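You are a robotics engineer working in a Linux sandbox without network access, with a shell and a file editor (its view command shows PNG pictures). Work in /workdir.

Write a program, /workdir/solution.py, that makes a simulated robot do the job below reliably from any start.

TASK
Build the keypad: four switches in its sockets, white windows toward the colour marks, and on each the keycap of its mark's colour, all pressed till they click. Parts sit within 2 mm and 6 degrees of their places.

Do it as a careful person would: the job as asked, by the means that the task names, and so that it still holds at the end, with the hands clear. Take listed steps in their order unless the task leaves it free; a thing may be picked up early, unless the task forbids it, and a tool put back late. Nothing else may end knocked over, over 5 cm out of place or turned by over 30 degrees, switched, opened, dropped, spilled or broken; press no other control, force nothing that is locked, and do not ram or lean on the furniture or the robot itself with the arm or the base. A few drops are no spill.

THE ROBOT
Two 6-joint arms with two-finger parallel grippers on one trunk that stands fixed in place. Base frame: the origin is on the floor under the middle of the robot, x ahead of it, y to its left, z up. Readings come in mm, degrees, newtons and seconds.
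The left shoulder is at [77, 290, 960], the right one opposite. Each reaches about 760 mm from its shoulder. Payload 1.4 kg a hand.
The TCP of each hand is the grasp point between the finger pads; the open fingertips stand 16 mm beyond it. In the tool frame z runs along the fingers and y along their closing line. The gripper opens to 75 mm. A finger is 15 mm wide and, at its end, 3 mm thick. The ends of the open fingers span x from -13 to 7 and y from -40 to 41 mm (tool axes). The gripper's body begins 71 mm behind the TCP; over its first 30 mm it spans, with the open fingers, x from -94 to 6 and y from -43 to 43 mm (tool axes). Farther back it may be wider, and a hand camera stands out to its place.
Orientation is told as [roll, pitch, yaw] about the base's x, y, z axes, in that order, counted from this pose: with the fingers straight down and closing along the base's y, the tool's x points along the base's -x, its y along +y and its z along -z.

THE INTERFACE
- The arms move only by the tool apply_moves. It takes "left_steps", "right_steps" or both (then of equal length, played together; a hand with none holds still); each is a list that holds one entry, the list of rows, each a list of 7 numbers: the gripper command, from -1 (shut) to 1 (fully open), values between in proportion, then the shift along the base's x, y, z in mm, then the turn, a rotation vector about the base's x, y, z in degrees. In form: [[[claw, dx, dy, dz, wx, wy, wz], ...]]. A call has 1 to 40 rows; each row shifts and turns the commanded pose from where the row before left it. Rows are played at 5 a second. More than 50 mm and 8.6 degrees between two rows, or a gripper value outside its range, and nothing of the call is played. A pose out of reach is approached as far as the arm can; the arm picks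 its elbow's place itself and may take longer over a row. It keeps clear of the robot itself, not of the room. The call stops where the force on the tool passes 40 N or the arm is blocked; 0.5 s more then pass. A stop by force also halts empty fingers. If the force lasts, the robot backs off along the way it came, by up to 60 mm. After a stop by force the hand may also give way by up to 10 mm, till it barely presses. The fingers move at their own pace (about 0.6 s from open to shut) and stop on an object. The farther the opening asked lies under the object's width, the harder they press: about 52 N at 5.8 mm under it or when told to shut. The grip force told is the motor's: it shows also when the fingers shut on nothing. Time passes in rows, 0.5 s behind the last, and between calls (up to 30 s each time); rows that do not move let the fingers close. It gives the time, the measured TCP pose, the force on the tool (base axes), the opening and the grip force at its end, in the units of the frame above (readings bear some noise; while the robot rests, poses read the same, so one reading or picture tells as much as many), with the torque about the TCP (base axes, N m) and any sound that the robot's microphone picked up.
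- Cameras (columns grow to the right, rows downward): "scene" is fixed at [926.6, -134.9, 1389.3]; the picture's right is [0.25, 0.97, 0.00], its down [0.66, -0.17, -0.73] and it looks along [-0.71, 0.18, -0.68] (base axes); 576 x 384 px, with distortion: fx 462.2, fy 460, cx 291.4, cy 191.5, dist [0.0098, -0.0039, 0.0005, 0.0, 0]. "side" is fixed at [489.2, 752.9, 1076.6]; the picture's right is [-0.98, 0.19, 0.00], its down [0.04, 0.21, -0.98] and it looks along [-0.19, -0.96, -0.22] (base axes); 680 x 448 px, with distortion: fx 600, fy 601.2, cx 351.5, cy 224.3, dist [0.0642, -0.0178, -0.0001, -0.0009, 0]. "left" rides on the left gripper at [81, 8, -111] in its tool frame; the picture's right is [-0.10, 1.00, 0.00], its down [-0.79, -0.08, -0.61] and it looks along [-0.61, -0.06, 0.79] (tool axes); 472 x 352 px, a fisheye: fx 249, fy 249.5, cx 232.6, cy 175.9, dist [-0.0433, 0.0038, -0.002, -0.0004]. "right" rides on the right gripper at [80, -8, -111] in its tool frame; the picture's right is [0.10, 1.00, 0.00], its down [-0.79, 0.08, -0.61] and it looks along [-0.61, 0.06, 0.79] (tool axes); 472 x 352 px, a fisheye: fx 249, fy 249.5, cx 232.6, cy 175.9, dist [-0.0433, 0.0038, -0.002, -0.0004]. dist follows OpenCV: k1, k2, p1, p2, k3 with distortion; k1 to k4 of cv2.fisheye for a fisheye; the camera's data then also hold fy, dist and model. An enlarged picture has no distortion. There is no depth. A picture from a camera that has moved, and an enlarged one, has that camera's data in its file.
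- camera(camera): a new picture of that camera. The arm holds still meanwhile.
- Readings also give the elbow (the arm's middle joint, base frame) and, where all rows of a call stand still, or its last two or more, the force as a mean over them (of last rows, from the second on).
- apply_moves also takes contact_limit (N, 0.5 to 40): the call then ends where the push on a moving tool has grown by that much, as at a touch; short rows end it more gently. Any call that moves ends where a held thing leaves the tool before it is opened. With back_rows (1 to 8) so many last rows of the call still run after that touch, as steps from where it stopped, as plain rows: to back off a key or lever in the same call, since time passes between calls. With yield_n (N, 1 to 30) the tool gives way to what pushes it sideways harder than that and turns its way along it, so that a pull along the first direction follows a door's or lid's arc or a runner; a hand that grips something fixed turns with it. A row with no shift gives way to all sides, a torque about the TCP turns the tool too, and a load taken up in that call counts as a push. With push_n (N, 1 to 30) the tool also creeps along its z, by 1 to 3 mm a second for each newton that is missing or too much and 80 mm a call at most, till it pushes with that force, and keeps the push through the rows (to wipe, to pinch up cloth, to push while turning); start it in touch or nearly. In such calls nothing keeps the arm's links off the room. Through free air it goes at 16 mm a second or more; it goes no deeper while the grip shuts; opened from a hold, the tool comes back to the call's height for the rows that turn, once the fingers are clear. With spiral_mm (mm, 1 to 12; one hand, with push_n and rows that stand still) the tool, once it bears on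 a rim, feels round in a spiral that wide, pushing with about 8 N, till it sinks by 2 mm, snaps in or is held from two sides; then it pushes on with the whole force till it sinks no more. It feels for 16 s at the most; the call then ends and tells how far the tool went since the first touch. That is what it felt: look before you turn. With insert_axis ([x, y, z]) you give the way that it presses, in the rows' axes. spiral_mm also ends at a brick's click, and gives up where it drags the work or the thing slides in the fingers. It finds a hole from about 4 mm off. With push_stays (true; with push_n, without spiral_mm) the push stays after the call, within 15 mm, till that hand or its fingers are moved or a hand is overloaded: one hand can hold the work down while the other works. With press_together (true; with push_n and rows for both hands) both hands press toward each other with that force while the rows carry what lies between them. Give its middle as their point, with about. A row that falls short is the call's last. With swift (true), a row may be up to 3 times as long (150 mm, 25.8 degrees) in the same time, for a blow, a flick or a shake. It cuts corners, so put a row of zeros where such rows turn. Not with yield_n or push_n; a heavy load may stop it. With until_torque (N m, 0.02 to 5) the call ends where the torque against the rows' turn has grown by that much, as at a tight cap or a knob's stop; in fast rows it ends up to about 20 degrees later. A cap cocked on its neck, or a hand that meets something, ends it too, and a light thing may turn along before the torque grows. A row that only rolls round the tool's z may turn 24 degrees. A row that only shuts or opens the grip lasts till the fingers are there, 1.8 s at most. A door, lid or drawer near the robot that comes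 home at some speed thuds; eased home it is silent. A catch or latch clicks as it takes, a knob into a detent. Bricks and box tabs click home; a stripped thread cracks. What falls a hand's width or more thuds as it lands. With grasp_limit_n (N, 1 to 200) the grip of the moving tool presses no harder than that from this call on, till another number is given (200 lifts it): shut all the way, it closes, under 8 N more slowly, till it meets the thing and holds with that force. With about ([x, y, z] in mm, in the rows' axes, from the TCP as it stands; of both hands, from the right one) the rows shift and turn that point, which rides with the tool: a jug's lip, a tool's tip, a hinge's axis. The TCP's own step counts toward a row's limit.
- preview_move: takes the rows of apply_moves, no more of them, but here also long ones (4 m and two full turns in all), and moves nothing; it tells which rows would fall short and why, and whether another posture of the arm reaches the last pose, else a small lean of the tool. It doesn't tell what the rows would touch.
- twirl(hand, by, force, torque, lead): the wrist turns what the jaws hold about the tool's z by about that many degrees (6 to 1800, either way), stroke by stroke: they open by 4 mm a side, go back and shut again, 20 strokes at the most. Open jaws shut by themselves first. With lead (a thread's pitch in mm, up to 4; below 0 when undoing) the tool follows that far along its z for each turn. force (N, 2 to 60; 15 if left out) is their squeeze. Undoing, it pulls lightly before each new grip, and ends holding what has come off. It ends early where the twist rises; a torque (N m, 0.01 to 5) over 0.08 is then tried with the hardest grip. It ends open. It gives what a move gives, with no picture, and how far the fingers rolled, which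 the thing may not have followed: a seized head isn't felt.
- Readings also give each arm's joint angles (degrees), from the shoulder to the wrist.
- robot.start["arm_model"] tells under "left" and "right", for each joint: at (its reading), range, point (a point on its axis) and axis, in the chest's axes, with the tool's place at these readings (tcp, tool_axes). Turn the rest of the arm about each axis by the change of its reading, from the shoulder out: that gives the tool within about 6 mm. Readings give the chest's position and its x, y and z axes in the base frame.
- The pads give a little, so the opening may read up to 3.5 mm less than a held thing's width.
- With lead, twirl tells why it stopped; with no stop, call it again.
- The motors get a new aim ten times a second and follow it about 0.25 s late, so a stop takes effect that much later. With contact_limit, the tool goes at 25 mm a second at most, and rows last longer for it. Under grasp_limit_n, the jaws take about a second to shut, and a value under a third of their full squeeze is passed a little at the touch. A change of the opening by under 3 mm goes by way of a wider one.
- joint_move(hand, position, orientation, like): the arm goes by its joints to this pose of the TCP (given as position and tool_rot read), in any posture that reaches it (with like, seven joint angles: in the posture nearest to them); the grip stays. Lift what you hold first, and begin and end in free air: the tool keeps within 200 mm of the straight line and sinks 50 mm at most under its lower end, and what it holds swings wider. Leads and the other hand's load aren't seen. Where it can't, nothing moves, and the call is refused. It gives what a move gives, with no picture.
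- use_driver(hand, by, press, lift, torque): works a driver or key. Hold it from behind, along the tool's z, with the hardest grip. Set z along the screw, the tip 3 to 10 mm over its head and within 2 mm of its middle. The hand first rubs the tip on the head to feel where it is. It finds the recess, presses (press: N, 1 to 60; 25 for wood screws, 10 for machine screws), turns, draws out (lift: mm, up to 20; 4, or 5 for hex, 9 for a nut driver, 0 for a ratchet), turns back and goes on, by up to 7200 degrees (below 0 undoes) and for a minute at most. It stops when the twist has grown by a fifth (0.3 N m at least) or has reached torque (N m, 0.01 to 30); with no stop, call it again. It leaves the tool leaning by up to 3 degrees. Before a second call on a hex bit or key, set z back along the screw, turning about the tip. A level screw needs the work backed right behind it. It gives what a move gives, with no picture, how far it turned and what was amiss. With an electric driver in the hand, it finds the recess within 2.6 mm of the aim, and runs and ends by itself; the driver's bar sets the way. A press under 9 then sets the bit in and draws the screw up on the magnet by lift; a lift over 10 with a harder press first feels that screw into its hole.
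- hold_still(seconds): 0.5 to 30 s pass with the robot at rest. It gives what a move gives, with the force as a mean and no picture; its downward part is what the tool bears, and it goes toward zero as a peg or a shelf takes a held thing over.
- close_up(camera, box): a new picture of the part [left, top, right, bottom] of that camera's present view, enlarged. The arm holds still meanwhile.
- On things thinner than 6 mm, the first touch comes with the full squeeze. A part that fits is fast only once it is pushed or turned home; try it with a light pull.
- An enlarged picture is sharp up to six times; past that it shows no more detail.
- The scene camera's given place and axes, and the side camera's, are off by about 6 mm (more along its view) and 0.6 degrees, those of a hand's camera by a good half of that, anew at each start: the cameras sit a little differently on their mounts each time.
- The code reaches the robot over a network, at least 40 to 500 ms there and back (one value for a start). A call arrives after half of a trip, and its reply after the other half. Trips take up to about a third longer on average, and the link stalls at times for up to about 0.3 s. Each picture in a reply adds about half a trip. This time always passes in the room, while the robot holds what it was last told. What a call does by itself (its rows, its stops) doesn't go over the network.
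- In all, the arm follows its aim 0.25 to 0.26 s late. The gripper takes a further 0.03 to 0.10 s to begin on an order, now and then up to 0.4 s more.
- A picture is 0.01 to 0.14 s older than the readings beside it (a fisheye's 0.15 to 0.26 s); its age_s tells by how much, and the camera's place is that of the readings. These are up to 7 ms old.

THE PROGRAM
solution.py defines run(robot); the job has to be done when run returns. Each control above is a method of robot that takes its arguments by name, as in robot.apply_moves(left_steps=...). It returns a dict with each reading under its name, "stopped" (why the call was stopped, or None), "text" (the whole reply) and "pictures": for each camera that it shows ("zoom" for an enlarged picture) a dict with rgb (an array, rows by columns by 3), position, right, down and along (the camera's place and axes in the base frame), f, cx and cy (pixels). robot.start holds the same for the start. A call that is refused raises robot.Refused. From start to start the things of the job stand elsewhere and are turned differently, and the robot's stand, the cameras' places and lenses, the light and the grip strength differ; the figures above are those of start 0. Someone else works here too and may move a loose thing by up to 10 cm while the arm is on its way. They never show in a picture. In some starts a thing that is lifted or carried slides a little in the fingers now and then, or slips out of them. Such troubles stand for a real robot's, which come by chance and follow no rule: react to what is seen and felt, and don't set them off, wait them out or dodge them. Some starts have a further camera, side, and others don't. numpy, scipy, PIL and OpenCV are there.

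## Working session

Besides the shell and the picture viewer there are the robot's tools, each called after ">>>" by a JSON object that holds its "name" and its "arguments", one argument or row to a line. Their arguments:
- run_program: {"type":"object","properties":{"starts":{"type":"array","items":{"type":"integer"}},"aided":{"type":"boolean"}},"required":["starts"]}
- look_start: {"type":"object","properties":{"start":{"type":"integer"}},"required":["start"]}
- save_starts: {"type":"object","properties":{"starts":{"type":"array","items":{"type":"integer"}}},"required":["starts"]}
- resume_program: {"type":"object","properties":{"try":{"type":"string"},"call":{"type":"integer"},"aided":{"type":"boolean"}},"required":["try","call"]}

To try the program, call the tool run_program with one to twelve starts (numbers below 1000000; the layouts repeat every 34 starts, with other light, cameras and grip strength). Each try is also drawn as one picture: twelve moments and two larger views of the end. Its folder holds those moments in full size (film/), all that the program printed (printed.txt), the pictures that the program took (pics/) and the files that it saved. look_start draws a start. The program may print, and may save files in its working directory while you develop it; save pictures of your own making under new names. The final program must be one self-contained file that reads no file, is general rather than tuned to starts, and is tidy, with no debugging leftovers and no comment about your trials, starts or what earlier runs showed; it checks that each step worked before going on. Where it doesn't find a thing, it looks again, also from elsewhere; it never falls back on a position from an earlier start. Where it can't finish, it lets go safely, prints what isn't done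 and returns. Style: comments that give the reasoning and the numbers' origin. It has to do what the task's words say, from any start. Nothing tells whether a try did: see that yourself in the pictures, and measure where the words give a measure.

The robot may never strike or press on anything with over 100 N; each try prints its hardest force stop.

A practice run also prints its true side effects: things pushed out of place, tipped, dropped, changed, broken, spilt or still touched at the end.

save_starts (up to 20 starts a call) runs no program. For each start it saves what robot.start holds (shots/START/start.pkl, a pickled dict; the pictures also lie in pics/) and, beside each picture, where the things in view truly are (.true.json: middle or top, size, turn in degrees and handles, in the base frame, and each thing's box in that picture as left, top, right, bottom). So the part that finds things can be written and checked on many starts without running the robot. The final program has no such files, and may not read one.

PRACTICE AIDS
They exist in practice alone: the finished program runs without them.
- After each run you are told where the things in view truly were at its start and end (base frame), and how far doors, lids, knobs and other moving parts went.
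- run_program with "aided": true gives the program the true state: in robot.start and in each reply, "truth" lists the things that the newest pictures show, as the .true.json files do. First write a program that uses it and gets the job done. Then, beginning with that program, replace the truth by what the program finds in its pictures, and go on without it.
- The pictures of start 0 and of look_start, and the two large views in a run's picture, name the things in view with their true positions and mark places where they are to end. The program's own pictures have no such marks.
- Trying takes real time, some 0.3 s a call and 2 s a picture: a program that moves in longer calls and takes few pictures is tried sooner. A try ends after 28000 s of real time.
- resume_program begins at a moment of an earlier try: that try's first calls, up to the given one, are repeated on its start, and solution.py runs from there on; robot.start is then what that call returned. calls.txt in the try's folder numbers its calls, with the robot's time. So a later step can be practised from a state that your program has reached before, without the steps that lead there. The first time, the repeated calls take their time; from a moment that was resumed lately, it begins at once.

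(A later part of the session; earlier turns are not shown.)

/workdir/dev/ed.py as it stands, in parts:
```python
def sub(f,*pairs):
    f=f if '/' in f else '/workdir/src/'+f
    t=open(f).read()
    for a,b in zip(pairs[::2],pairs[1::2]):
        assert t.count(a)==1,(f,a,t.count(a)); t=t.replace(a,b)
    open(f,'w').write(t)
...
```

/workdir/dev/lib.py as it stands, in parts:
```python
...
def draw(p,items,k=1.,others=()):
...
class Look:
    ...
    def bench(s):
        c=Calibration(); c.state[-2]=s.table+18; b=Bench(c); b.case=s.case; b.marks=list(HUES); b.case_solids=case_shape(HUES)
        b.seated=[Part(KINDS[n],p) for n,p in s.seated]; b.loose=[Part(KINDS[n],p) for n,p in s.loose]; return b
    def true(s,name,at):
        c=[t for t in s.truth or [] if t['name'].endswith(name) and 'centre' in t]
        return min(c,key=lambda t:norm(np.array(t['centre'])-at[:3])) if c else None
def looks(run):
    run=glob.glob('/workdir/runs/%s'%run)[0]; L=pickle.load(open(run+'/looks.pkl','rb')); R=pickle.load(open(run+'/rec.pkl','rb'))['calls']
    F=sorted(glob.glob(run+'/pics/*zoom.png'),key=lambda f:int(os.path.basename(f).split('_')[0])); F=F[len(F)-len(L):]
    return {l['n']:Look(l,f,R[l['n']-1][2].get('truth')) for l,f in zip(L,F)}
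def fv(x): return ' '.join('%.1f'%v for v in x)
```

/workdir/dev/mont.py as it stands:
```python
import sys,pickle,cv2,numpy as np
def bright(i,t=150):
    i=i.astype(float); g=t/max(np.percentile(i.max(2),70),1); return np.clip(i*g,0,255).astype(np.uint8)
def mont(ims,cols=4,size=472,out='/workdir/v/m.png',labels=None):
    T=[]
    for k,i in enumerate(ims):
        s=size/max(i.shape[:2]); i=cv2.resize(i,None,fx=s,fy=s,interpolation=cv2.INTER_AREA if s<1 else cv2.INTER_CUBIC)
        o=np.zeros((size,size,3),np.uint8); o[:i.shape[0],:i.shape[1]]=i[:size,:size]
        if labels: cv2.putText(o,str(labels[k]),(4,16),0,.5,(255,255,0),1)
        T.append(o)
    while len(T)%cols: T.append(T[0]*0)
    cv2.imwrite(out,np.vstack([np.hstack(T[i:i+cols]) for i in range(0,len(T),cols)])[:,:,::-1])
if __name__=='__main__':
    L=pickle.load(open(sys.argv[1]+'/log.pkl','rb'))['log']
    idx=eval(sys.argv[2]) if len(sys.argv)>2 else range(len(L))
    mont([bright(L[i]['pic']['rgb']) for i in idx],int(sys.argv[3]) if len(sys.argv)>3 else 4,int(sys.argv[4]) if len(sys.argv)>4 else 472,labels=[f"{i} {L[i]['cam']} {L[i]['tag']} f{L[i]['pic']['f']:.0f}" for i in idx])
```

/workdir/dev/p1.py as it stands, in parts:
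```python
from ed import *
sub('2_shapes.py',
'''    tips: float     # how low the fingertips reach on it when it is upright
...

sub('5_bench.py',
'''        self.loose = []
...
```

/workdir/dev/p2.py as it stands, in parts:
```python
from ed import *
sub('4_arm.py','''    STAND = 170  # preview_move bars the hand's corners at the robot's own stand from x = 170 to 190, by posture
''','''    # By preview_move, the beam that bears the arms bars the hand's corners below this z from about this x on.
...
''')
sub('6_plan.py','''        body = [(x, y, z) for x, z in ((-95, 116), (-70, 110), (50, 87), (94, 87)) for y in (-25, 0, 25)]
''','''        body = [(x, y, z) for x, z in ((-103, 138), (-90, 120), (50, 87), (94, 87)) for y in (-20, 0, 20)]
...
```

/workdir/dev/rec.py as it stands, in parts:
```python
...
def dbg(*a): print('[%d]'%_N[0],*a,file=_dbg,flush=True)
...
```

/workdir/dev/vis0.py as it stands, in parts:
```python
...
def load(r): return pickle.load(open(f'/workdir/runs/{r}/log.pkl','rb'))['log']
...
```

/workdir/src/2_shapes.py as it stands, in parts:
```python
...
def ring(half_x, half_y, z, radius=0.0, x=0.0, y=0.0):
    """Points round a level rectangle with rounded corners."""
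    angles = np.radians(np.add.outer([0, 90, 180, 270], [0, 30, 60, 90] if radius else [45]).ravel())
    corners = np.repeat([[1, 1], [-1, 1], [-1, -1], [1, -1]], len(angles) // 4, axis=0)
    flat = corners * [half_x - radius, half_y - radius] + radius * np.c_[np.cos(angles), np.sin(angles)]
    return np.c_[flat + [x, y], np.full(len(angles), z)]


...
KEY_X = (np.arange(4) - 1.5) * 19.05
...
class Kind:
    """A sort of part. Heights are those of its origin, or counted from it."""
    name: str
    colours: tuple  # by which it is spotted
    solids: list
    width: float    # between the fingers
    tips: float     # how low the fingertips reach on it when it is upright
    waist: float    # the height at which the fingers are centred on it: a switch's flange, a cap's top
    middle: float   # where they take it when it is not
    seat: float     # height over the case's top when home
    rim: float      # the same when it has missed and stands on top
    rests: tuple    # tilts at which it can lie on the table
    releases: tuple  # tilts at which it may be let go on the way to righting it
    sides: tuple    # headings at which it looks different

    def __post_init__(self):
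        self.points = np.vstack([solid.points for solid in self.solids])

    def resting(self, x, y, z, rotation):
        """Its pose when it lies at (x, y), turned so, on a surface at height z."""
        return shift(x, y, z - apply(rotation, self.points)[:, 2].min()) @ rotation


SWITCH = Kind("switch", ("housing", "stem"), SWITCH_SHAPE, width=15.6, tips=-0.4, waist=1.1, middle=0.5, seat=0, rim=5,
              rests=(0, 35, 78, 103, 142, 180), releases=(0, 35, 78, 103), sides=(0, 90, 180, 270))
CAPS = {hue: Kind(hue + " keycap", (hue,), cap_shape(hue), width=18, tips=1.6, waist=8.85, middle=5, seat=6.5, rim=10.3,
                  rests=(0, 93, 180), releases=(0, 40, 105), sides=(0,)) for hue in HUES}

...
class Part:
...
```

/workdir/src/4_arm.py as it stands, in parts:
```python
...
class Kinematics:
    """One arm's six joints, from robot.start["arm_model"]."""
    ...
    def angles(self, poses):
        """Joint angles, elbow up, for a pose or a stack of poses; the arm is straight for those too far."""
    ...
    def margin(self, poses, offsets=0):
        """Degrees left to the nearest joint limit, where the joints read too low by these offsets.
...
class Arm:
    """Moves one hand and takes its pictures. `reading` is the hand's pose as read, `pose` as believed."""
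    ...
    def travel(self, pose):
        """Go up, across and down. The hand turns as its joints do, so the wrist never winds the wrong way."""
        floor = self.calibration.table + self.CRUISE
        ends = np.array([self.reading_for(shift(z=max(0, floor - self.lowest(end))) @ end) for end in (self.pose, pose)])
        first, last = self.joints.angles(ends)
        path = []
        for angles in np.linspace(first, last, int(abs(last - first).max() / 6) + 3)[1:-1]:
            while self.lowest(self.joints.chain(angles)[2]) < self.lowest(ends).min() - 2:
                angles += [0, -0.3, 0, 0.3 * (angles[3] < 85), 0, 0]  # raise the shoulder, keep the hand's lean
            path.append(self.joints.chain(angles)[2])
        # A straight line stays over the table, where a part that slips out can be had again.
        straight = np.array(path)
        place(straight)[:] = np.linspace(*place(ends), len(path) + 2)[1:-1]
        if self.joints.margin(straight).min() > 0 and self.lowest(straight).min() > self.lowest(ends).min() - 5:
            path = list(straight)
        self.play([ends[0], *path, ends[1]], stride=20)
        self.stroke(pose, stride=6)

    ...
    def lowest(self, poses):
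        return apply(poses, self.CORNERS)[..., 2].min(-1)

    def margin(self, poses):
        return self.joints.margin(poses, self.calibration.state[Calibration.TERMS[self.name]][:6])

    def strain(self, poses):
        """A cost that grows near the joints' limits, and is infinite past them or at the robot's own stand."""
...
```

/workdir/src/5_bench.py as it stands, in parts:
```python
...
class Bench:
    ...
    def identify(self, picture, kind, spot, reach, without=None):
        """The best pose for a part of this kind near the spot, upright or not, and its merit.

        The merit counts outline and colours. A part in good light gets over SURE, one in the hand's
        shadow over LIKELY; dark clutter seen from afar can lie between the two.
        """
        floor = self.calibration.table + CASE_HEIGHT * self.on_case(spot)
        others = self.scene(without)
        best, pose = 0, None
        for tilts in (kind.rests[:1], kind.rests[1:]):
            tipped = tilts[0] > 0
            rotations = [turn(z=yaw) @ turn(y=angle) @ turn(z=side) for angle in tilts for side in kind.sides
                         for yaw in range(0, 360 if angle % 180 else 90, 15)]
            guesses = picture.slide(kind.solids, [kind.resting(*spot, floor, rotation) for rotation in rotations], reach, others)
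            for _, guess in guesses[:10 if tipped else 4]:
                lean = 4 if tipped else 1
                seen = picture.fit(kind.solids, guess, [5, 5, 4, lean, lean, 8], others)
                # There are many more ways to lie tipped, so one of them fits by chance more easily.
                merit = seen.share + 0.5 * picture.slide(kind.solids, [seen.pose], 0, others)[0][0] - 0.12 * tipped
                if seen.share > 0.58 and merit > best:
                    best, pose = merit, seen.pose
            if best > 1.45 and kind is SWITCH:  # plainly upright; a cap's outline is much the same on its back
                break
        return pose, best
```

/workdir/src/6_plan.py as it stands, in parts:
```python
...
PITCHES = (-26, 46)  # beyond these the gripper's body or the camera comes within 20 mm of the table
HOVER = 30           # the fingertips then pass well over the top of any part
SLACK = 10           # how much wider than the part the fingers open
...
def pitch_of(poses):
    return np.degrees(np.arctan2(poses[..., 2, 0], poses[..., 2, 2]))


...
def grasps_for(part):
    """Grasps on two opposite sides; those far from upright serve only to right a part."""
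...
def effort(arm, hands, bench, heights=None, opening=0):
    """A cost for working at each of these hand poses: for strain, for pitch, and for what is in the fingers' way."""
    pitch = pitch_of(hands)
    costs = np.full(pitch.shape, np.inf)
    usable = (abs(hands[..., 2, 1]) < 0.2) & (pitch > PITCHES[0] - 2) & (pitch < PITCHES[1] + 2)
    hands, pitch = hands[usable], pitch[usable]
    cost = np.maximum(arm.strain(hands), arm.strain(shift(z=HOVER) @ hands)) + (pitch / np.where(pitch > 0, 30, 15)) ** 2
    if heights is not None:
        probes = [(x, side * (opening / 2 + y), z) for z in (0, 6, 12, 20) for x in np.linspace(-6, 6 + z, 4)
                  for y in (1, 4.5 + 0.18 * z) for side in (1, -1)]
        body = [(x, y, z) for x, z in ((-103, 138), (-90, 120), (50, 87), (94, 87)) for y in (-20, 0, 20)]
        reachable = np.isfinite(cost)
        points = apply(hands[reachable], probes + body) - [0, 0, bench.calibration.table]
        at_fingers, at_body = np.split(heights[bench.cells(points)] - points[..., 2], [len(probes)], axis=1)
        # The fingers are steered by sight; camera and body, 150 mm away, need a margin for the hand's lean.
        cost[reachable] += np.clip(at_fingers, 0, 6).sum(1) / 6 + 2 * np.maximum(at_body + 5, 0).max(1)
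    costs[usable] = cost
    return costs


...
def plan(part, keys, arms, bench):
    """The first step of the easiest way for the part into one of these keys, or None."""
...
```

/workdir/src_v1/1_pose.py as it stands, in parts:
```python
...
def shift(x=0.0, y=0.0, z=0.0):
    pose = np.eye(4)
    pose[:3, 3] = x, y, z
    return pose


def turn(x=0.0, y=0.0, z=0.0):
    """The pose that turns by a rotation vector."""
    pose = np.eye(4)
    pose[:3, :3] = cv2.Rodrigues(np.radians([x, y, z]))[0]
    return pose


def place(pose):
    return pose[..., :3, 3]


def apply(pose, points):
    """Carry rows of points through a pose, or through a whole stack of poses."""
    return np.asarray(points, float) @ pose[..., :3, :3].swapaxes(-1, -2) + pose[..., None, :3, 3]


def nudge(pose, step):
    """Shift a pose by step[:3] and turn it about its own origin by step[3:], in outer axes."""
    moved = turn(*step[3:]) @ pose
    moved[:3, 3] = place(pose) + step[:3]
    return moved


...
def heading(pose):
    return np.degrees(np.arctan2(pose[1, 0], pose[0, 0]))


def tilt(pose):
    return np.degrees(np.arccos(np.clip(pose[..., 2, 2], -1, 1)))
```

```bash
cd /workdir/dev; cat > t.py <<'E'
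from lib import *
R=pickle.load(open('/workdir/runs/024_start37/rec.pkl','rb'))
for i in (219,221,222,223):
    n,k,r=R['calls'][i-1]
    print(i,n,{a:r[a] for a in r if 'joint' in a or 'position' in a or 'rot' in a or 'elbow' in a})
n,k,r=R['calls'][220]
print(np.array(k['right_steps'][0]))
print(r['text'])
S=R['start']; print([ (t['name'],t.get('centre'),t.get('size')) for t in S['truth']])
E
python3 t.py; grep -v identify /workdir/runs/024_start37/dbg.txt | awk -F'[][]' '$2>=195 && $2<=235'
```

```text
219 apply_moves {'left_position': [306.4, 322.2, 977.6], 'left_tool_rot': [-1.6, -2.3, -3.4], 'left_joint angles': [-5.0, 2.2, 0.0, 102.6, 73.2, 88.1, -8.4], 'left_elbow': [90.0, 303.0, 1224.0], 'right_position': [478.3, -0.1, 808.3], 'right_tool_rot': [4.9, -9.0, -64.9], 'right_joint angles': [34.0, 58.5, 0.0, 55.7, 62.3, 99.7, 98.1], 'right_elbow': [263.0, -163.0, 1098.1], "right joints allow a turn about the tool's z of": [10.0, -40.0], 'chest position': [-0.1, -0.2, 960.1]}
221 apply_moves {'left_position': [306.4, 321.9, 977.6], 'left_tool_rot': [-1.6, -2.3, -3.5], 'left_joint angles': [-4.9, 2.2, 0.0, 102.6, 73.2, 88.1, -8.4], 'left_elbow': [90.0, 303.0, 1224.0], 'right_position': [511.0, -20.7, 819.7], 'right_tool_rot': [4.0, -11.3, 14.8], 'right_joint angles': [30.2, 71.8, 0.0, 27.3, 69.0, 89.1, 15.2], 'right_elbow': [293.8, -163.8, 1043.1], "right joints allow a turn about the tool's z of": [100.0, -130.0], 'chest position': [-0.1, -0.2, 960.1]}
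222 apply_moves {'left_position': [306.3, 321.7, 977.5], 'left_tool_rot': [-1.6, -2.3, -3.5], 'left_joint angles': [-4.8, 2.1, 0.0, 102.6, 73.2, 88.1, -8.3], 'left_elbow': [89.9, 301.9, 1224.1], 'right_position': [497.7, -28.0, 806.5], 'right_tool_rot': [2.9, -7.4, 15.0], 'right_joint angles': [30.3, 72.8, 0.0, 28.1, 71.1, 89.1, 15.2], 'right_elbow': [295.0, -163.1, 1038.0], "right joints allow a turn about the tool's z of": [100.0, -130.0], 'chest position': [-0.1, -0.2, 960.1]}
223 apply_moves {'left_position': [306.2, 321.7, 977.5], 'left_tool_rot': [-1.6, -2.3, -3.5], 'left_joint angles': [-4.8, 2.1, 0.0, 102.6, 73.2, 88.1, -8.3], 'left_elbow': [89.9, 301.9, 1224.1], 'right_position': [498.8, -27.9, 807.4], 'right_tool_rot': [3.0, -7.8, 15.0], 'right_joint angles': [30.3, 72.3, 0.0, 28.9, 70.5, 89.2, 15.1], 'right_elbow': [295.0, -163.2, 1040.0], "right joints allow a turn about the tool's z of": [100.0, -130.0], 'chest position': [-0.1, -0.2, 960.1]}
[[-1.    0.04 -0.12 14.09  0.01 -0.01 -0.  ]
 [-1.    0.55 -2.88  0.01 -0.28  0.89  5.42]
 [-1.    0.55 -2.88  0.01 -0.25  0.85  5.43]
 [-1.    0.55 -2.88  0.   -0.21  0.8   5.44]
 [-1.    0.54 -2.88  0.   -0.18  0.75  5.45]
 [-1.    0.54 -2.88  0.   -0.15  0.7   5.46]
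 [-1.    0.54 -2.88 -0.   -0.11  0.64  5.46]
 [-1.    0.54 -2.88 -0.   -0.08  0.59  5.47]
 [-1.    0.54 -2.88 -0.   -0.05  0.54  5.47]
 [-1.    0.54 -2.88 -0.01 -0.01  0.49  5.48]
 [-1.    0.54 -2.88 -0.01  0.02  0.44  5.48]
 [-1.    0.54 -2.89 -0.01  0.05  0.38  5.49]
 [-1.    0.54 -2.89 -0.01  0.08  0.33  5.49]
 [-1.    0.54 -2.89 -0.01  0.11  0.28  5.49]
 [-1.    0.53 -2.89 -0.02  0.15  0.22  5.5 ]
 [-1.    0.53 -2.89 -0.02  0.18  0.17  5.5 ]
 [-1.    0.53 -2.89 -0.02  0.21  0.11  5.5 ]
 [-1.    0.53 -2.89 -0.02  0.24  0.06  5.5 ]
 [-1.    0.53 -2.89 -0.02  0.26  0.01  5.5 ]
 [-1.    0.53 -2.89 -0.02  0.29 -0.05  5.49]
 [-1.    0.53 -2.89 -0.03  0.32 -0.1   5.49]
 [-1.    0.53 -2.89 -0.03  0.35 -0.16  5.49]
 [-1.    0.53 -2.89 -0.03  0.38 -0.21  5.49]
 [-1.    0.53 -2.89 -0.03  0.41 -0.27  5.48]
 [-1.    0.52 -2.89 -0.03  0.43 -0.32  5.48]
 [-1.    0.52 -2.89 -0.04  0.46 -0.38  5.47]
 [-1.    0.52 -2.89 -0.04  0.49 -0.43  5.47]
 [-1.    0.52 -2.89 -0.04  0.51 -0.49  5.46]
 [-1.    0.52 -2.89 -0.04  0.54 -0.55  5.45]
 [-1.    0.52 -2.89 -0.04  0.56 -0.6   5.44]
 [-1.    0.52 -2.89 -0.04  0.59 -0.66  5.44]
 [-1.    0.52 -2.89 -0.05  0.61 -0.72  5.43]
 [-1.    0.52 -2.89 -0.05  0.63 -0.77  5.42]
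 [-1.    0.52 -2.89 -0.05  0.66 -0.82  5.4 ]
 [-1.    0.    0.    0.    0.    0.    0.  ]]
clock: 445.0
left_position: [306.4, 321.9, 977.6]
left_tool_rot: [-1.6, -2.3, -3.5]
left_ft_force: [1.9, 0.0, 1.0]
left_ft_torque: [-0.01, 0.01, 0.01]
left_opening: 0.0
left_gripper_force: 40.1
left_joint angles: [-4.9, 2.2, 0.0, 102.6, 73.2, 88.1, -8.4]
left_elbow: [90.0, 303.0, 1224.0]
right_position: [511.0, -20.7, 819.7]
right_tool_rot: [4.0, -11.3, 14.8]
right_ft_force: [2.6, 1.7, -3.5]
right_ft_torque: [0.07, -0.02, 0.05]
right_opening: 14.6
right_gripper_force: 38.2
right_joint angles: [30.2, 71.8, 0.0, 27.3, 69.0, 89.1, 15.2]
right_elbow: [293.8, -163.8, 1043.1]
right joints allow a turn about the tool's z of: [100.0, -130.0]
chest position: [-0.1, -0.2, 960.1]
chest axes: [[1.0, 0.0, 0.0], [0.0, 1.0, 0.0], [0.0, 0.0, 1.0]]
stops so far: 1, the hardest at 40 N
stopped in row 17 (right hand): the force on the tool passed its limit at 40 N (the readings are from after the stop); the commanded pose is now the measured one
[('keypad case', [486.0, -98.0, 759.0], [100.0, 48.0, 18.0]), ('key switch', [406.0, -11.0, 759.0], [16.0, 16.0, 18.0]), ('key switch', [393.0, 54.0, 759.0], [16.0, 16.0, 18.0]), ('key switch', [530.0, 52.0, 759.0], [16.0, 16.0, 18.0]), ('key switch', [585.0, -9.0, 759.0], [16.0, 16.0, 18.0]), ('green keycap', [346.0, 44.0, 755.0], [18.0, 18.0, 9.0]), ('red keycap', [428.0, -39.0, 755.0], [18.0, 18.0, 9.0]), ('blue keycap', [353.0, 129.0, 755.0], [18.0, 18.0, 9.0]), ('yellow keycap', [444.0, 107.0, 755.0], [18.0, 18.0, 9.0]), ('switch holder', [501.0, -1.0, 754.0], [140.0, 28.0, 8.0]), ('red circuit board', [484.0, 244.0, 753.0], [64.0, 42.0, 6.0]), ('antistatic brush', [546.0, 159.0, 758.0], [138.0, 14.0, 17.0]), ('parts tray', [648.0, 76.0, 758.0], [110.0,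 80.0, 16.0]), ('heat key', [687.0, 144.0, 770.0], None), ('screen warmer', [680.0, 257.0, 761.0], [220.0, 195.0, 22.0]), ('test key', [538.0, 434.0, 768.0], None)]
[196]  held 0.84 0.0 -0.0 -0.0 -0.0 0.4 -0.0 | at 0.5 0.4 30.8 0.2 -0.1 0.2 F1
[206]  part 0.80 0.7 1.1 -0.8 -0.3 -0.5 -0.2 | miss 1.9 1.1 -26.6
[206] STEP switch (464 -17 759.1 h-60 t1) right pitch 10>10 key1 (485 -102 770.6 h121 t0) cost 1.7 t417
[210]  part 0.90 0.6 2.8 1.0 0.3 0.5 0.3 | miss 1.0 2.3 -29.3
[212]  part 0.85 -0.0 0.4 0.0 0.1 -0.1 0.2 | miss -0.7 0.9 -13.9
[214]  part 0.80 0.3 -0.7 -0.2 0.1 -0.2 -0.1 | miss 0.6 0.1 -1.8
[217]  part 0.81 0.0 -0.0 0.3 -0.1 -0.0 0.0 | miss 0.3 0.2 -0.2
[218]  grip 14.6
[220]  held 0.83 -0.8 0.0 -0.4 0.7 0.7 0.3 | at  F-0
[221] STOP stopped in row 17 (right hand): the force on the tool passed its limit at 40 N (the readings are from after the stop); the commanded pose is now the measured one
[221] SETBACK the right arm stopped: stopped in row 17 (right hand): the force on the tool passed its limit at 40 N (the readings are from after the stop); the commanded pose is now the measured one 0.83
[222] STOP stopped in row 2 (right hand): the force on the tool passed its limit at 40 N (the readings are from after the stop); the commanded pose is now the measured one
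[222] SETBACK the right arm stopped: stopped in row 2 (right hand): the force on the tool passed its limit at 40 N (the readings are from after the stop); the commanded pose is now the measured one 0.83
[223]  grip 14.6
[226]  held 0.89 -0.0 0.0 0.1 0.0 0.2 -0.2 | at  F2
```

```bash
cd /workdir/dev; cat > t.py <<'E'
from lib import *
def path(run,i):
    R=pickle.load(open(f'/workdir/runs/{run}/rec.pkl','rb'))
    K=Kinematics(R['start'],'right')
    r0=R['calls'][218][2]
    M=shift(*r0['right_position']); M[:3,:3]=Rotation.from_euler('xyz',r0['right_tool_rot'],degrees=True).as_matrix()
    n,k,r=R['calls'][i-1]
    for j,row in enumerate(k['right_steps'][0]):
        M=nudge(M,np.array(row[1:])); H=M@shift(z=-16)
        if j%2==0: print(j+1,place(M),K.angles(H),'%.1f'%K.margin(H))
path('024_start37',221)
# elbow statistics vs |force| over all runs, free-air
import glob
E=[]
for f in glob.glob('/workdir/runs/02[1-4]*/rec.pkl'):
    R=pickle.load(open(f,'rb'))
    for n,k,r in R['calls']:
        if n=='apply_moves':
            h='left' if 'left_steps' in k else 'right'
            if r[h+'_position'][2]>815: E.append((r[h+'_joint angles'][3],norm(r[h+'_ft_force'])))
E=np.array(E)
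for a in range(20,130,10):
    m=(E[:,0]>=a)&(E[:,0]<a+10)
    if m.any(): print(a,m.sum(),np.percentile(E[m,1],[50,95,100]))
E
python3 t.py
```

```text
1 [478.34  -0.22 822.39] [33.93 57.83 53.63 65.01 99.62 98.14] 10.3
3 [479.43  -5.97 822.4 ] [32.86 59.97 49.51 66.86 98.35 86.14] 8.3
5 [480.52 -11.73 822.41] [32.01 62.41 44.85 69.01 97.1  74.34] 6.3
7 [481.61 -17.49 822.41] [31.34 65.07 39.76 71.41 95.86 62.74] 4.4
9 [482.69 -23.26 822.4 ] [30.85 67.89 34.32 74.01 94.63 51.31] 2.8
11 [483.77 -29.03 822.39] [30.5  70.81 28.64 76.78 93.41 40.03] 1.5
13 [484.85 -34.8  822.37] [30.28 73.72 22.92 79.6  92.19 28.87] 0.6
15 [485.92 -40.57 822.34] [30.14 76.13 18.12 81.98 90.99 17.79] 0.1
17 [486.98 -46.35 822.3 ] [30.05 75.46 19.49 81.25 89.78  6.77] 0.2
19 [488.05 -52.13 822.26] [29.99 72.67 25.12 78.39 88.58 -4.23] 0.8
21 [489.1  -57.91 822.21] [ 29.91  69.53  31.32  75.27  87.38 -15.25] 2.0
23 [490.16 -63.69 822.15] [ 29.78  66.3   37.6   72.15  86.17 -26.31] 3.7
25 [491.21 -69.47 822.08] [ 29.57  63.05  43.83  69.11  84.96 -37.46] 5.9
27 [492.25 -75.26 822.01] [ 29.24  59.83  49.93  66.17  83.74 -48.73] 8.5
29 [493.29 -81.05 821.93] [ 28.75  56.68  55.82  63.38  82.52 -60.15] 11.5
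31 [494.33 -86.83 821.84] [ 28.08  53.66  61.43  60.76  81.27 -71.75] 14.7
33 [495.36 -92.62 821.75] [ 27.2   50.82  66.7   58.37  80.01 -83.58] 18.0
35 [495.88 -95.52 821.7 ] [ 26.67  49.49  69.17  57.27  79.38 -89.57] 19.7
20 3 [ 5.71 10.1  10.59]
30 21 [3.97 8.41 8.81]
40 170 [ 3.89  9.43 12.9 ]
50 859 [ 3.75  8.45 11.75]
60 467 [ 3.37  7.26 11.18]
70 213 [2.77 6.21 8.92]
80 345 [2.77 4.94 9.3 ]
90 137 [2.57 4.49 7.04]
100 656 [2.1  3.75 5.73]
110 133 [2.06 3.98 5.4 ]
120 95 [1.67 3.81 5.16]
```

```bash
cd /workdir/dev; grep -v identify /workdir/runs/024_start37/dbg.txt | awk -F'[][]' '$2>=285 && $2<=330' | head -30; cat > t.py <<'E'
from lib import *
L=looks('024_start37')
ns=[n for n in L if 300<=n<=345]
for n in ns:
    l=L[n]; print(n,[(a,fv(place(p)),'%.0f'%tilt(p),fv(p[2,:3]*100)) for a,p in l.loose if a=='switch'])
E
python3 t.py | head -30; cat ov.py | head -30
```

```text
[309] SETBACK no part that is wanted lies within reach 0.54
303 []
304 []
305 []
306 []
307 []
308 []
309 []
315 []
316 []
317 []
318 []
319 []
320 []
321 []
322 []
323 []
324 []
325 []
331 []
332 []
333 []
334 []
335 []
336 []
337 []
338 []
339 []
343 []
344 []
345 []
"""ov.py [cN] [sN] run:pat,pat ... : montage of overlays"""
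import sys,glob,cv2,os
from mont import mont
a=sys.argv[1:]; cols=5; size=360
if a[0].startswith('c'): cols=int(a[0][1:]); a=a[1:]
if a[0].startswith('s'): size=int(a[0][1:]); a=a[1:]
F=[]
for x in a:
    r,ps=x.split(':'); r=r.replace('/','_start')
    for p in ps.split(','):
        n=p.rstrip('abcdefghijklmnopqrstuvwxyz'); F+=sorted(glob.glob('/workdir/runs/%s/o%s_%s*.jpg'%(r,n.zfill(3),p[len(n):])))
mont([cv2.imread(f)[:,:,::-1] for f in F],min(cols,len(F)),size,labels=[f.split('start')[-1].replace('/o',':')[:-4] for f in F])
```

```bash
cd /workdir/dev; awk -F'[][]' '$2>=268 && $2<=312' /workdir/runs/024_start37/dbg.txt | grep -v False | cut -c1-150| head -50; grep -c . /workdir/runs/024_start37/dbg.txt; grep -E 'SETBACK|END' /workdir/runs/024_start37/dbg.txt | cut -c1-110 | head -30
```

```text
[268] HEARD snap
[269]  push F4 drift 0.8 steps 3
[269] SEATED switch Fmax 8
[269] SETBACK no part that is wanted lies within reach 0.87
[274] identify switch 346.0 12.0 (345 13 761.2 h-154 t175) 0.81 merit 1.04
[277] identify switch 572.0 130.0 (573 123 760.8 h153 t144) 0.65 merit 1.16
[282] identify yellow keycap 426.0 102.0 (428 108 750.3 h78 t0) 1.00 merit 1.70
[283] identify blue keycap 334.0 124.0 (336 130 748.3 h86 t0) 0.90 merit 1.68
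[284] identify red keycap 412.0 -42.0 (414 -39 749.7 h42 t0) 1.00 merit 1.72
[285] identify green keycap 330.0 40.0 (331 44 749.1 h-10 t1) 0.90 merit 1.67
[306] identify switch 464.0 254.0 (470 256 760.4 h45 t0) 0.58 merit 0.61
[309] identify switch 344.0 26.0 (347 19 757.3 h24 t22) 0.92 merit 1.48
[309] SETBACK no part that is wanted lies within reach 0.54
617
[21] SETBACK the case is not where it was 0.51
[74] SETBACK the switch is not where it was 0.01
[221] SETBACK the right arm stopped: stopped in row 17 (right hand): the force on the tool passed its limit at
[222] SETBACK the right arm stopped: stopped in row 2 (right hand): the force on the tool passed its limit at 
[269] SETBACK no part that is wanted lies within reach 0.87
[309] SETBACK no part that is wanted lies within reach 0.54
[349] SETBACK no part that is wanted lies within reach 0.55
[391] SETBACK no part that is wanted lies within reach 0.54
[431] SETBACK no part that is wanted lies within reach 0.41
[472] SETBACK no part that is wanted lies within reach 0.94
[514] SETBACK no part that is wanted lies within reach 0.40
[562] SETBACK no part that is wanted lies within reach 0.63
[607] SETBACK no part that is wanted lies within reach 0.68
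[647] SETBACK no part that is wanted lies within reach 0.91
[690] SETBACK no part that is wanted lies within reach 0.48
[730] SETBACK no part that is wanted lies within reach 0.56
[775] SETBACK no part that is wanted lies within reach 0.48
[816] SETBACK no part that is wanted lies within reach 0.57
[857] SETBACK no part that is wanted lies within reach 0.94
[897] SETBACK no part that is wanted lies within reach 0.60
[938] SETBACK no part that is wanted lies within reach 0.57
[980] SETBACK no part that is wanted lies within reach 0.54
[1020] SETBACK no part that is wanted lies within reach 0.55
[1061] SETBACK no part that is wanted lies within reach 0.31
[1063] END ['switch', 'yellow keycap', 'blue keycap', 'red keycap', 'green keycap'] cpu 1476 real 3040
```

```bash
cd /workdir/dev; cat > t.py <<'E'
from lib import *
L=looks('024_start37')
l=L[309]; b=l.bench(); p=l.pic
pose,m=b.identify(p,SWITCH,np.array([344,26.]),8)
print(pose,m, l.true('switch',place(pose)))
print([(a,fv(place(q))) for a,q in l.loose])
part=Part(SWITCH,pose); G=grasps_for(part); H=pose@G
print(len(G),(abs(H[:,2,1])<.2).sum(), np.unique(abs(H[:,2,1]).round(2)))
pickle.dump(pose,open('/tmp/p37.pkl','wb'))
mont([draw(p,[(SWITCH.solids,pose)],1)],1,600)
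E
python3 t.py
```

```text
[[  0.87  -0.33  -0.36 346.86]
 [  0.39   0.92   0.11  18.89]
 [  0.3   -0.24   0.93 757.32]
 [  0.     0.     0.     1.  ]] 1.4783487309077405 {'name': 'key switch', 'centre': [359.0, 16.0, 759.0], 'size': [16.0, 16.0, 18.0], 'yaw': -156.0, 'tilt': 22, 'foot_top_z': [746.0, 771.0]}
[('yellow keycap', '427.8 108.3 750.3'), ('blue keycap', '336.3 130.0 748.3'), ('red keycap', '414.4 -38.6 749.7'), ('green keycap', '331.0 43.7 749.1')]
288 0 [0.24 0.3 ]
```

View /workdir/v/m.png

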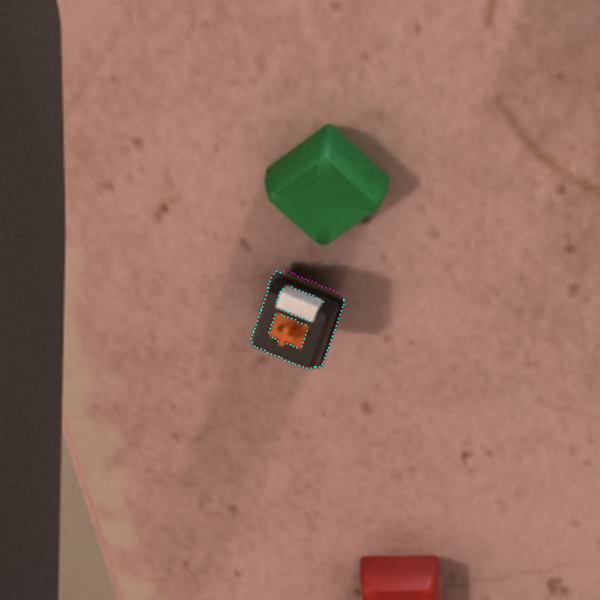

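```bash
cd /workdir/dev; cat ed.py; cat > t.py <<'E'
from ed import *
sub('4_arm.py','''        # A straight line stays over the table, where a part that slips out can be had again.
''','''        # A straight line stays over the table, where a part that slips out can be had again. But it
        # must not stretch the arm: near a straight elbow, friction reads as a force that stops the move.
''','''        if self.joints.margin(straight).min() > 0 and self.lowest(straight).min() > self.lowest(ends).min() - 5:
''','''        if (self.joints.margin(straight).min() > min(4, self.joints.margin(ends).min() - 0.5)
                and self.lowest(straight).min() > self.lowest(ends).min() - 5):
''')
sub('6_plan.py','''    """A cost for working at each of these hand poses: for strain, for pitch, and for what is in the fingers' way."""
    pitch = pitch_of(hands)
    costs = np.full(pitch.shape, np.inf)
    usable = (abs(hands[..., 2, 1]) < 0.2) & (pitch > PITCHES[0] - 2) & (pitch < PITCHES[1] + 2)
    hands, pitch = hands[usable], pitch[usable]
    cost = np.maximum(arm.strain(hands), arm.strain(shift(z=HOVER) @ hands)) + (pitch / np.where(pitch > 0, 30, 15)) ** 2
''','''    """A cost for working at each of these hand poses: for strain, for lean, and for what is in the fingers' way."""
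    pitch, roll = pitch_of(hands), np.degrees(np.arcsin(np.clip(hands[..., 2, 1], -1, 1)))
    costs = np.full(pitch.shape, np.inf)
    usable = (abs(roll) < ROLL) & (pitch > PITCHES[0] - 2) & (pitch < PITCHES[1] + 2)
    hands, pitch, roll = hands[usable], pitch[usable], roll[usable]
    cost = np.maximum(arm.strain(hands), arm.strain(shift(z=HOVER) @ hands))
    cost += (pitch / np.where(pitch > 0, 30, 15)) ** 2 + (roll / 10) ** 2
''','''HOVER = 30 ''','''ROLL = 30            # at this sideways lean, the lower fingertip is at the table when the hand is round a switch
HOVER = 30 ''')
sub('2_shapes.py','''    rests: tuple    # tilts at which it can lie on the table''','''    rests: tuple    # turns about x and y at which it can lie on the table''',
'''rests=(0, 35, 78, 103, 142, 180), releases=(0, 35, 78, 103), sides=(0, 90, 180, 270))''',
'''rests=((0, 0), (16, 16), (0, 35), (0, 78), (0, 103), (0, 142), (0, 180)),
              releases=(0, 35, 78, 103), sides=(0, 90, 180, 270))''',
'''rests=(0, 93, 180),''','''rests=((0, 0), (0, 93), (0, 180)),''')
sub('5_bench.py','''        for tilts in (kind.rests[:1], kind.rests[1:]):
            tipped = tilts[0] > 0
            rotations = [turn(z=yaw) @ turn(y=angle) @ turn(z=side) for angle in tilts for side in kind.sides
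                         for yaw in range(0, 360 if angle % 180 else 90, 15)]
''','''        for tipped, rests in ((False, kind.rests[:1]), (True, kind.rests[1:])):
            rotations = [turn(z=yaw) @ turn(x, y) @ turn(z=side) for x, y in rests for side in kind.sides
                         for yaw in range(0, 360 if y % 180 else 90, 15)]
''')
E
python3 t.py; grep -n "rests" ../src/*.py; cat > t.py <<'E'
from lib import *
L=looks('024_start37')
R=pickle.load(open('/workdir/runs/024_start37/rec.pkl','rb'))
import re
for line in open('/workdir/runs/024_start37/dbg.txt'):
    m=re.match(r'\[(\d+)\] identify switch (\S+) (\S+) (.*)',line)
    if m and 330<float(m[2])<360 and 0<float(m[3])<35 and int(m[1])<600:
        l=L[int(m[1])]; b=l.bench(); p=l.pic; t=time.time()
        pose,mer=b.identify(p,SWITCH,np.array([float(m[2]),float(m[3])]),8)
        print(m[1],m[4],'->',pose is not None and '%.0f t%.0f'%(heading(pose),tilt(pose)),'%.2f'%mer,'%.1fs'%(time.time()-t))
l=L[309]; b=l.bench(); pose=pickle.load(open('/tmp/p37.pkl','rb'))
arms=[Arm(type('R',(),{'start':R['start']}),n,b.calibration,set()) for n in ('left','right')]
b.bare[:]=True; b.footholds=[place(p.pose)[:2] for p in b.loose]+list(apply(b.case,ring(45,20,0))[:,:2])
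part=Part(SWITCH,pose); b.loose.append(part)
s=plan(part,[KEY_X[3]],arms,b); H=pose@s.grasp; print(s.cost,s.arm.name,pitch_of(H),H[2,1],s.seat is None, place(H),b.calibration.table)
E
python3 t.py
```

```text
def sub(f,*pairs):
    f=f if '/' in f else '/workdir/src/'+f
    t=open(f).read()
    for a,b in zip(pairs[::2],pairs[1::2]):
        assert t.count(a)==1,(f,a,t.count(a)); t=t.replace(a,b)
    open(f,'w').write(t)
def between(f,a,b,new):
    f=f if '/' in f else '/workdir/src/'+f
    t=open(f).read(); i=t.index(a); j=t.index(b,i) if b else len(t); open(f,'w').write(t[:i]+new+t[j:])
../src/2_shapes.py:93:    rests: tuple    # turns about x and y at which it can lie on the table
../src/2_shapes.py:106:              rests=((0, 0), (16, 16), (0, 35), (0, 78), (0, 103), (0, 142), (0, 180)),
../src/2_shapes.py:109:                  rests=((0, 0), (0, 93), (0, 180)), releases=(0, 40, 105), sides=(0,)) for hue in HUES}
../src/5_bench.py:142:        for tipped, rests in ((False, kind.rests[:1]), (True, kind.rests[1:])):
../src/5_bench.py:143:            rotations = [turn(z=yaw) @ turn(x, y) @ turn(z=side) for x, y in rests for side in kind.sides
79 (347 14 760.9 h-154 t177) 0.73 merit 0.96 -> 24 t22 1.36 4.2s
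92 False 0.33 merit 0.00 -> 23 t22 1.23 3.6s
107 (347 15 759.9 h24 t23) 1.00 merit 1.54 -> 24 t23 1.54 4.4s
274 (345 13 761.2 h-154 t175) 0.81 merit 1.04 -> 24 t22 1.35 4.1s
293 False 0.35 merit 0.00 -> 24 t22 1.24 4.1s
309 (347 19 757.3 h24 t22) 0.92 merit 1.48 -> 24 t22 1.48 4.1s
316 (346 13 761.9 h26 t175) 0.79 merit 1.01 -> 24 t22 1.35 4.4s
334 False 0.31 merit 0.00 -> 24 t23 1.21 4.0s
349 (349 19 757.1 h24 t23) 0.93 merit 1.50 -> 24 t23 1.50 4.2s
356 (345 13 761.6 h-154 t176) 0.78 merit 1.00 -> 25 t22 1.34 4.3s
375 False 0.30 merit 0.00 -> 24 t22 1.24 3.9s
391 (347 19 758.2 h24 t22) 0.90 merit 1.46 -> 24 t22 1.46 4.0s
398 (344 14 761.6 h-154 t177) 0.71 merit 0.93 -> 25 t22 1.34 4.6s
415 False 0.32 merit 0.00 -> 24 t22 1.28 4.1s
431 (347 19 758.1 h24 t22) 0.92 merit 1.49 -> 24 t22 1.49 4.3s
438 (345 13 761.4 h26 t177) 0.72 merit 0.94 -> 25 t22 1.35 4.6s
456 False 0.28 merit 0.00 -> 24 t23 1.23 4.2s
472 (347 19 758.4 h24 t22) 0.90 merit 1.48 -> 24 t22 1.48 4.2s
479 (345 14 761.6 h-154 t176) 0.74 merit 0.97 -> 25 t22 1.35 4.5s
501 False 0.29 merit 0.00 -> 24 t22 1.25 4.2s
514 (347 19 758.0 h24 t22) 0.91 merit 1.46 -> 24 t22 1.47 4.8s
521 (345 14 761.0 h-154 t177) 0.76 merit 0.98 -> 24 t22 1.35 4.9s
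539 False 0.38 merit 0.00 -> 24 t23 1.24 4.5s
562 (346 14 759.7 h24 t23) 1.00 merit 1.53 -> 24 t23 1.53 5.2s
569 (344 14 760.7 h-154 t177) 0.72 merit 0.94 -> 25 t22 1.36 4.6s
588 False 0.33 merit 0.00 -> 24 t22 1.24 3.9s
2.5278946194251146 right 12.773885076773357 -0.2369469847636825 False [345.6   18.34 756.93] 751.4877985455532
```

```bash
cd /workdir/dev; cat > t.py <<'E'
from lib import *
from scipy.spatial import Delaunay
for name,P,com in (('switch',np.vstack([SWITCH.points,ring(.5,.2,-8.2,x=-3.81,y=-2.54),ring(.5,.2,-8.2,x=2.54,y=-5.08)]),np.array([0,0,.7])),('cap',CAPS['red'].points,np.array([0,0,5.]))):
    H=ConvexHull(P); rng=np.random.default_rng(0); res={}
    kind=SWITCH if name=='switch' else CAPS['red']
    ups=np.array([(turn(x,y)@turn(z=s))[2,:3] for x,y in kind.rests for s in (0,90,180,270)])
    D=rng.normal(size=(1500,3)); D/=norm(D,axis=1)[:,None]
    Q=P-com
    for it in range(600):
        S=D@Q.T; w=np.exp((S-S.max(1,keepdims=True))/0.01); w/=w.sum(1,keepdims=True)
        g=w@Q; g-=(g*D).sum(1,keepdims=True)*D; D-=g*0.004*(1-it/610); D/=norm(D,axis=1)[:,None]
    C=[]
    for d in D:
        for c in C:
            if c[0]@d>np.cos(np.radians(4)): c[1]+=1; break
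        else: C.append([d,1])
    for d,n in sorted(C,key=lambda c:-c[1]):
        if n>3: print(name,'%.1f%%'%(n/15),'tilt %.0f'%np.degrees(np.arccos(-d[2])),'az %.0f'%np.degrees(np.arctan2(d[1],d[0])),'nearest rest %.0f'%np.degrees(np.arccos((ups@-d).max())))
E
python3 t.py
```

```text
switch 9.5% tilt 77 az -180 nearest rest 1
switch 8.5% tilt 35 az 90 nearest rest 0
switch 7.9% tilt 103 az 0 nearest rest 0
switch 7.8% tilt 103 az -180 nearest rest 0
switch 7.6% tilt 103 az -90 nearest rest 0
switch 7.1% tilt 77 az -90 nearest rest 1
switch 6.3% tilt 77 az -0 nearest rest 1
switch 6.0% tilt 77 az 90 nearest rest 1
switch 5.7% tilt 96 az 90 nearest rest 7
switch 4.5% tilt 138 az -180 nearest rest 4
switch 3.4% tilt 138 az -0 nearest rest 4
switch 3.3% tilt 138 az -90 nearest rest 4
switch 2.9% tilt 48 az 0 nearest rest 13
switch 2.3% tilt 43 az -111 nearest rest 16
switch 2.1% tilt 145 az 90 nearest rest 3
switch 2.1% tilt 150 az 45 nearest rest 26
switch 2.0% tilt 0 az 73 nearest rest 0
switch 1.9% tilt 27 az 20 nearest rest 11
switch 1.6% tilt 90 az 90 nearest rest 12
switch 1.5% tilt 90 az 180 nearest rest 12
switch 1.4% tilt 90 az -90 nearest rest 12
switch 1.2% tilt 150 az 135 nearest rest 26
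switch 1.1% tilt 90 az 0 nearest rest 12
switch 1.0% tilt 180 az 44 nearest rest 0
switch 0.9% tilt 150 az -45 nearest rest 26
switch 0.5% tilt 150 az -135 nearest rest 26
cap 31.1% tilt 180 az -137 nearest rest 0
cap 26.7% tilt 0 az -89 nearest rest 0
cap 11.1% tilt 100 az -0 nearest rest 7
cap 10.7% tilt 100 az -180 nearest rest 7
cap 10.5% tilt 100 az 90 nearest rest 7
cap 9.2% tilt 100 az -90 nearest rest 7
cap 0.3% tilt 106 az -135 nearest rest 46
```

```bash
cd /workdir/runs; ls | wc -l; cat */dbg.txt 2>/dev/null | grep -E 'STOP|HEARD' | sed 's/^\[[0-9]*\] //; s/row [0-9]*/row N/' | cut -c1-150 | sort | uniq -c | sort -rn | head -20; cat 02*/dbg.txt | grep SETBACK | sed 's/^\[[0-9]*\] //; s/ [-0-9.]*$//' | cut -c1-90 | sort | uniq -c | sort -rn | head -20
```

```text
58
    234 HEARD snap
      6 HEARD pop
      2 STOP stopped in row N (right hand): the force on the tool passed its limit at 40 N (the readings are from after the stop); the commanded pose is now t
      1 HEARD snap, snap
      1 HEARD snap, pop
     20 SETBACK no part that is wanted lies within reach
     14 SETBACK the right arm fell short of where it was sent
      9 SETBACK the fingers do not get round the blue keycap
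      7 SETBACK the switch is not where it was
      6 SETBACK the left arm does not reach where it was sent
      4 SETBACK the switch has shifted in the fingers too far to be seated
      3 SETBACK the right arm does not reach where it was sent
      2 SETBACK the switch is not in its place
      1 SETBACK the switch lies otherwise than it did
      1 SETBACK the switch does not go in
      1 SETBACK the right arm stopped: stopped in row 2 (right hand): the force on the tool passed
      1 SETBACK the right arm stopped: stopped in row 17 (right hand): the force on the tool passe
      1 SETBACK the green keycap is not where it was
      1 SETBACK the fingers do not get round the switch
      1 SETBACK the case is not where it was
      1 SETBACK the blue keycap is not where it was
      1 SETBACK the blue keycap does not go in
```

```bash
cd /workdir/dev; python3 - <<'E'
from ed import *
sub('2_shapes.py','(0, 93)','(0, 97)')
E
python3 ps.py | grep -c FAIL; python3 build.py rec.py trace.py
```

```text
0
1620 lines
```

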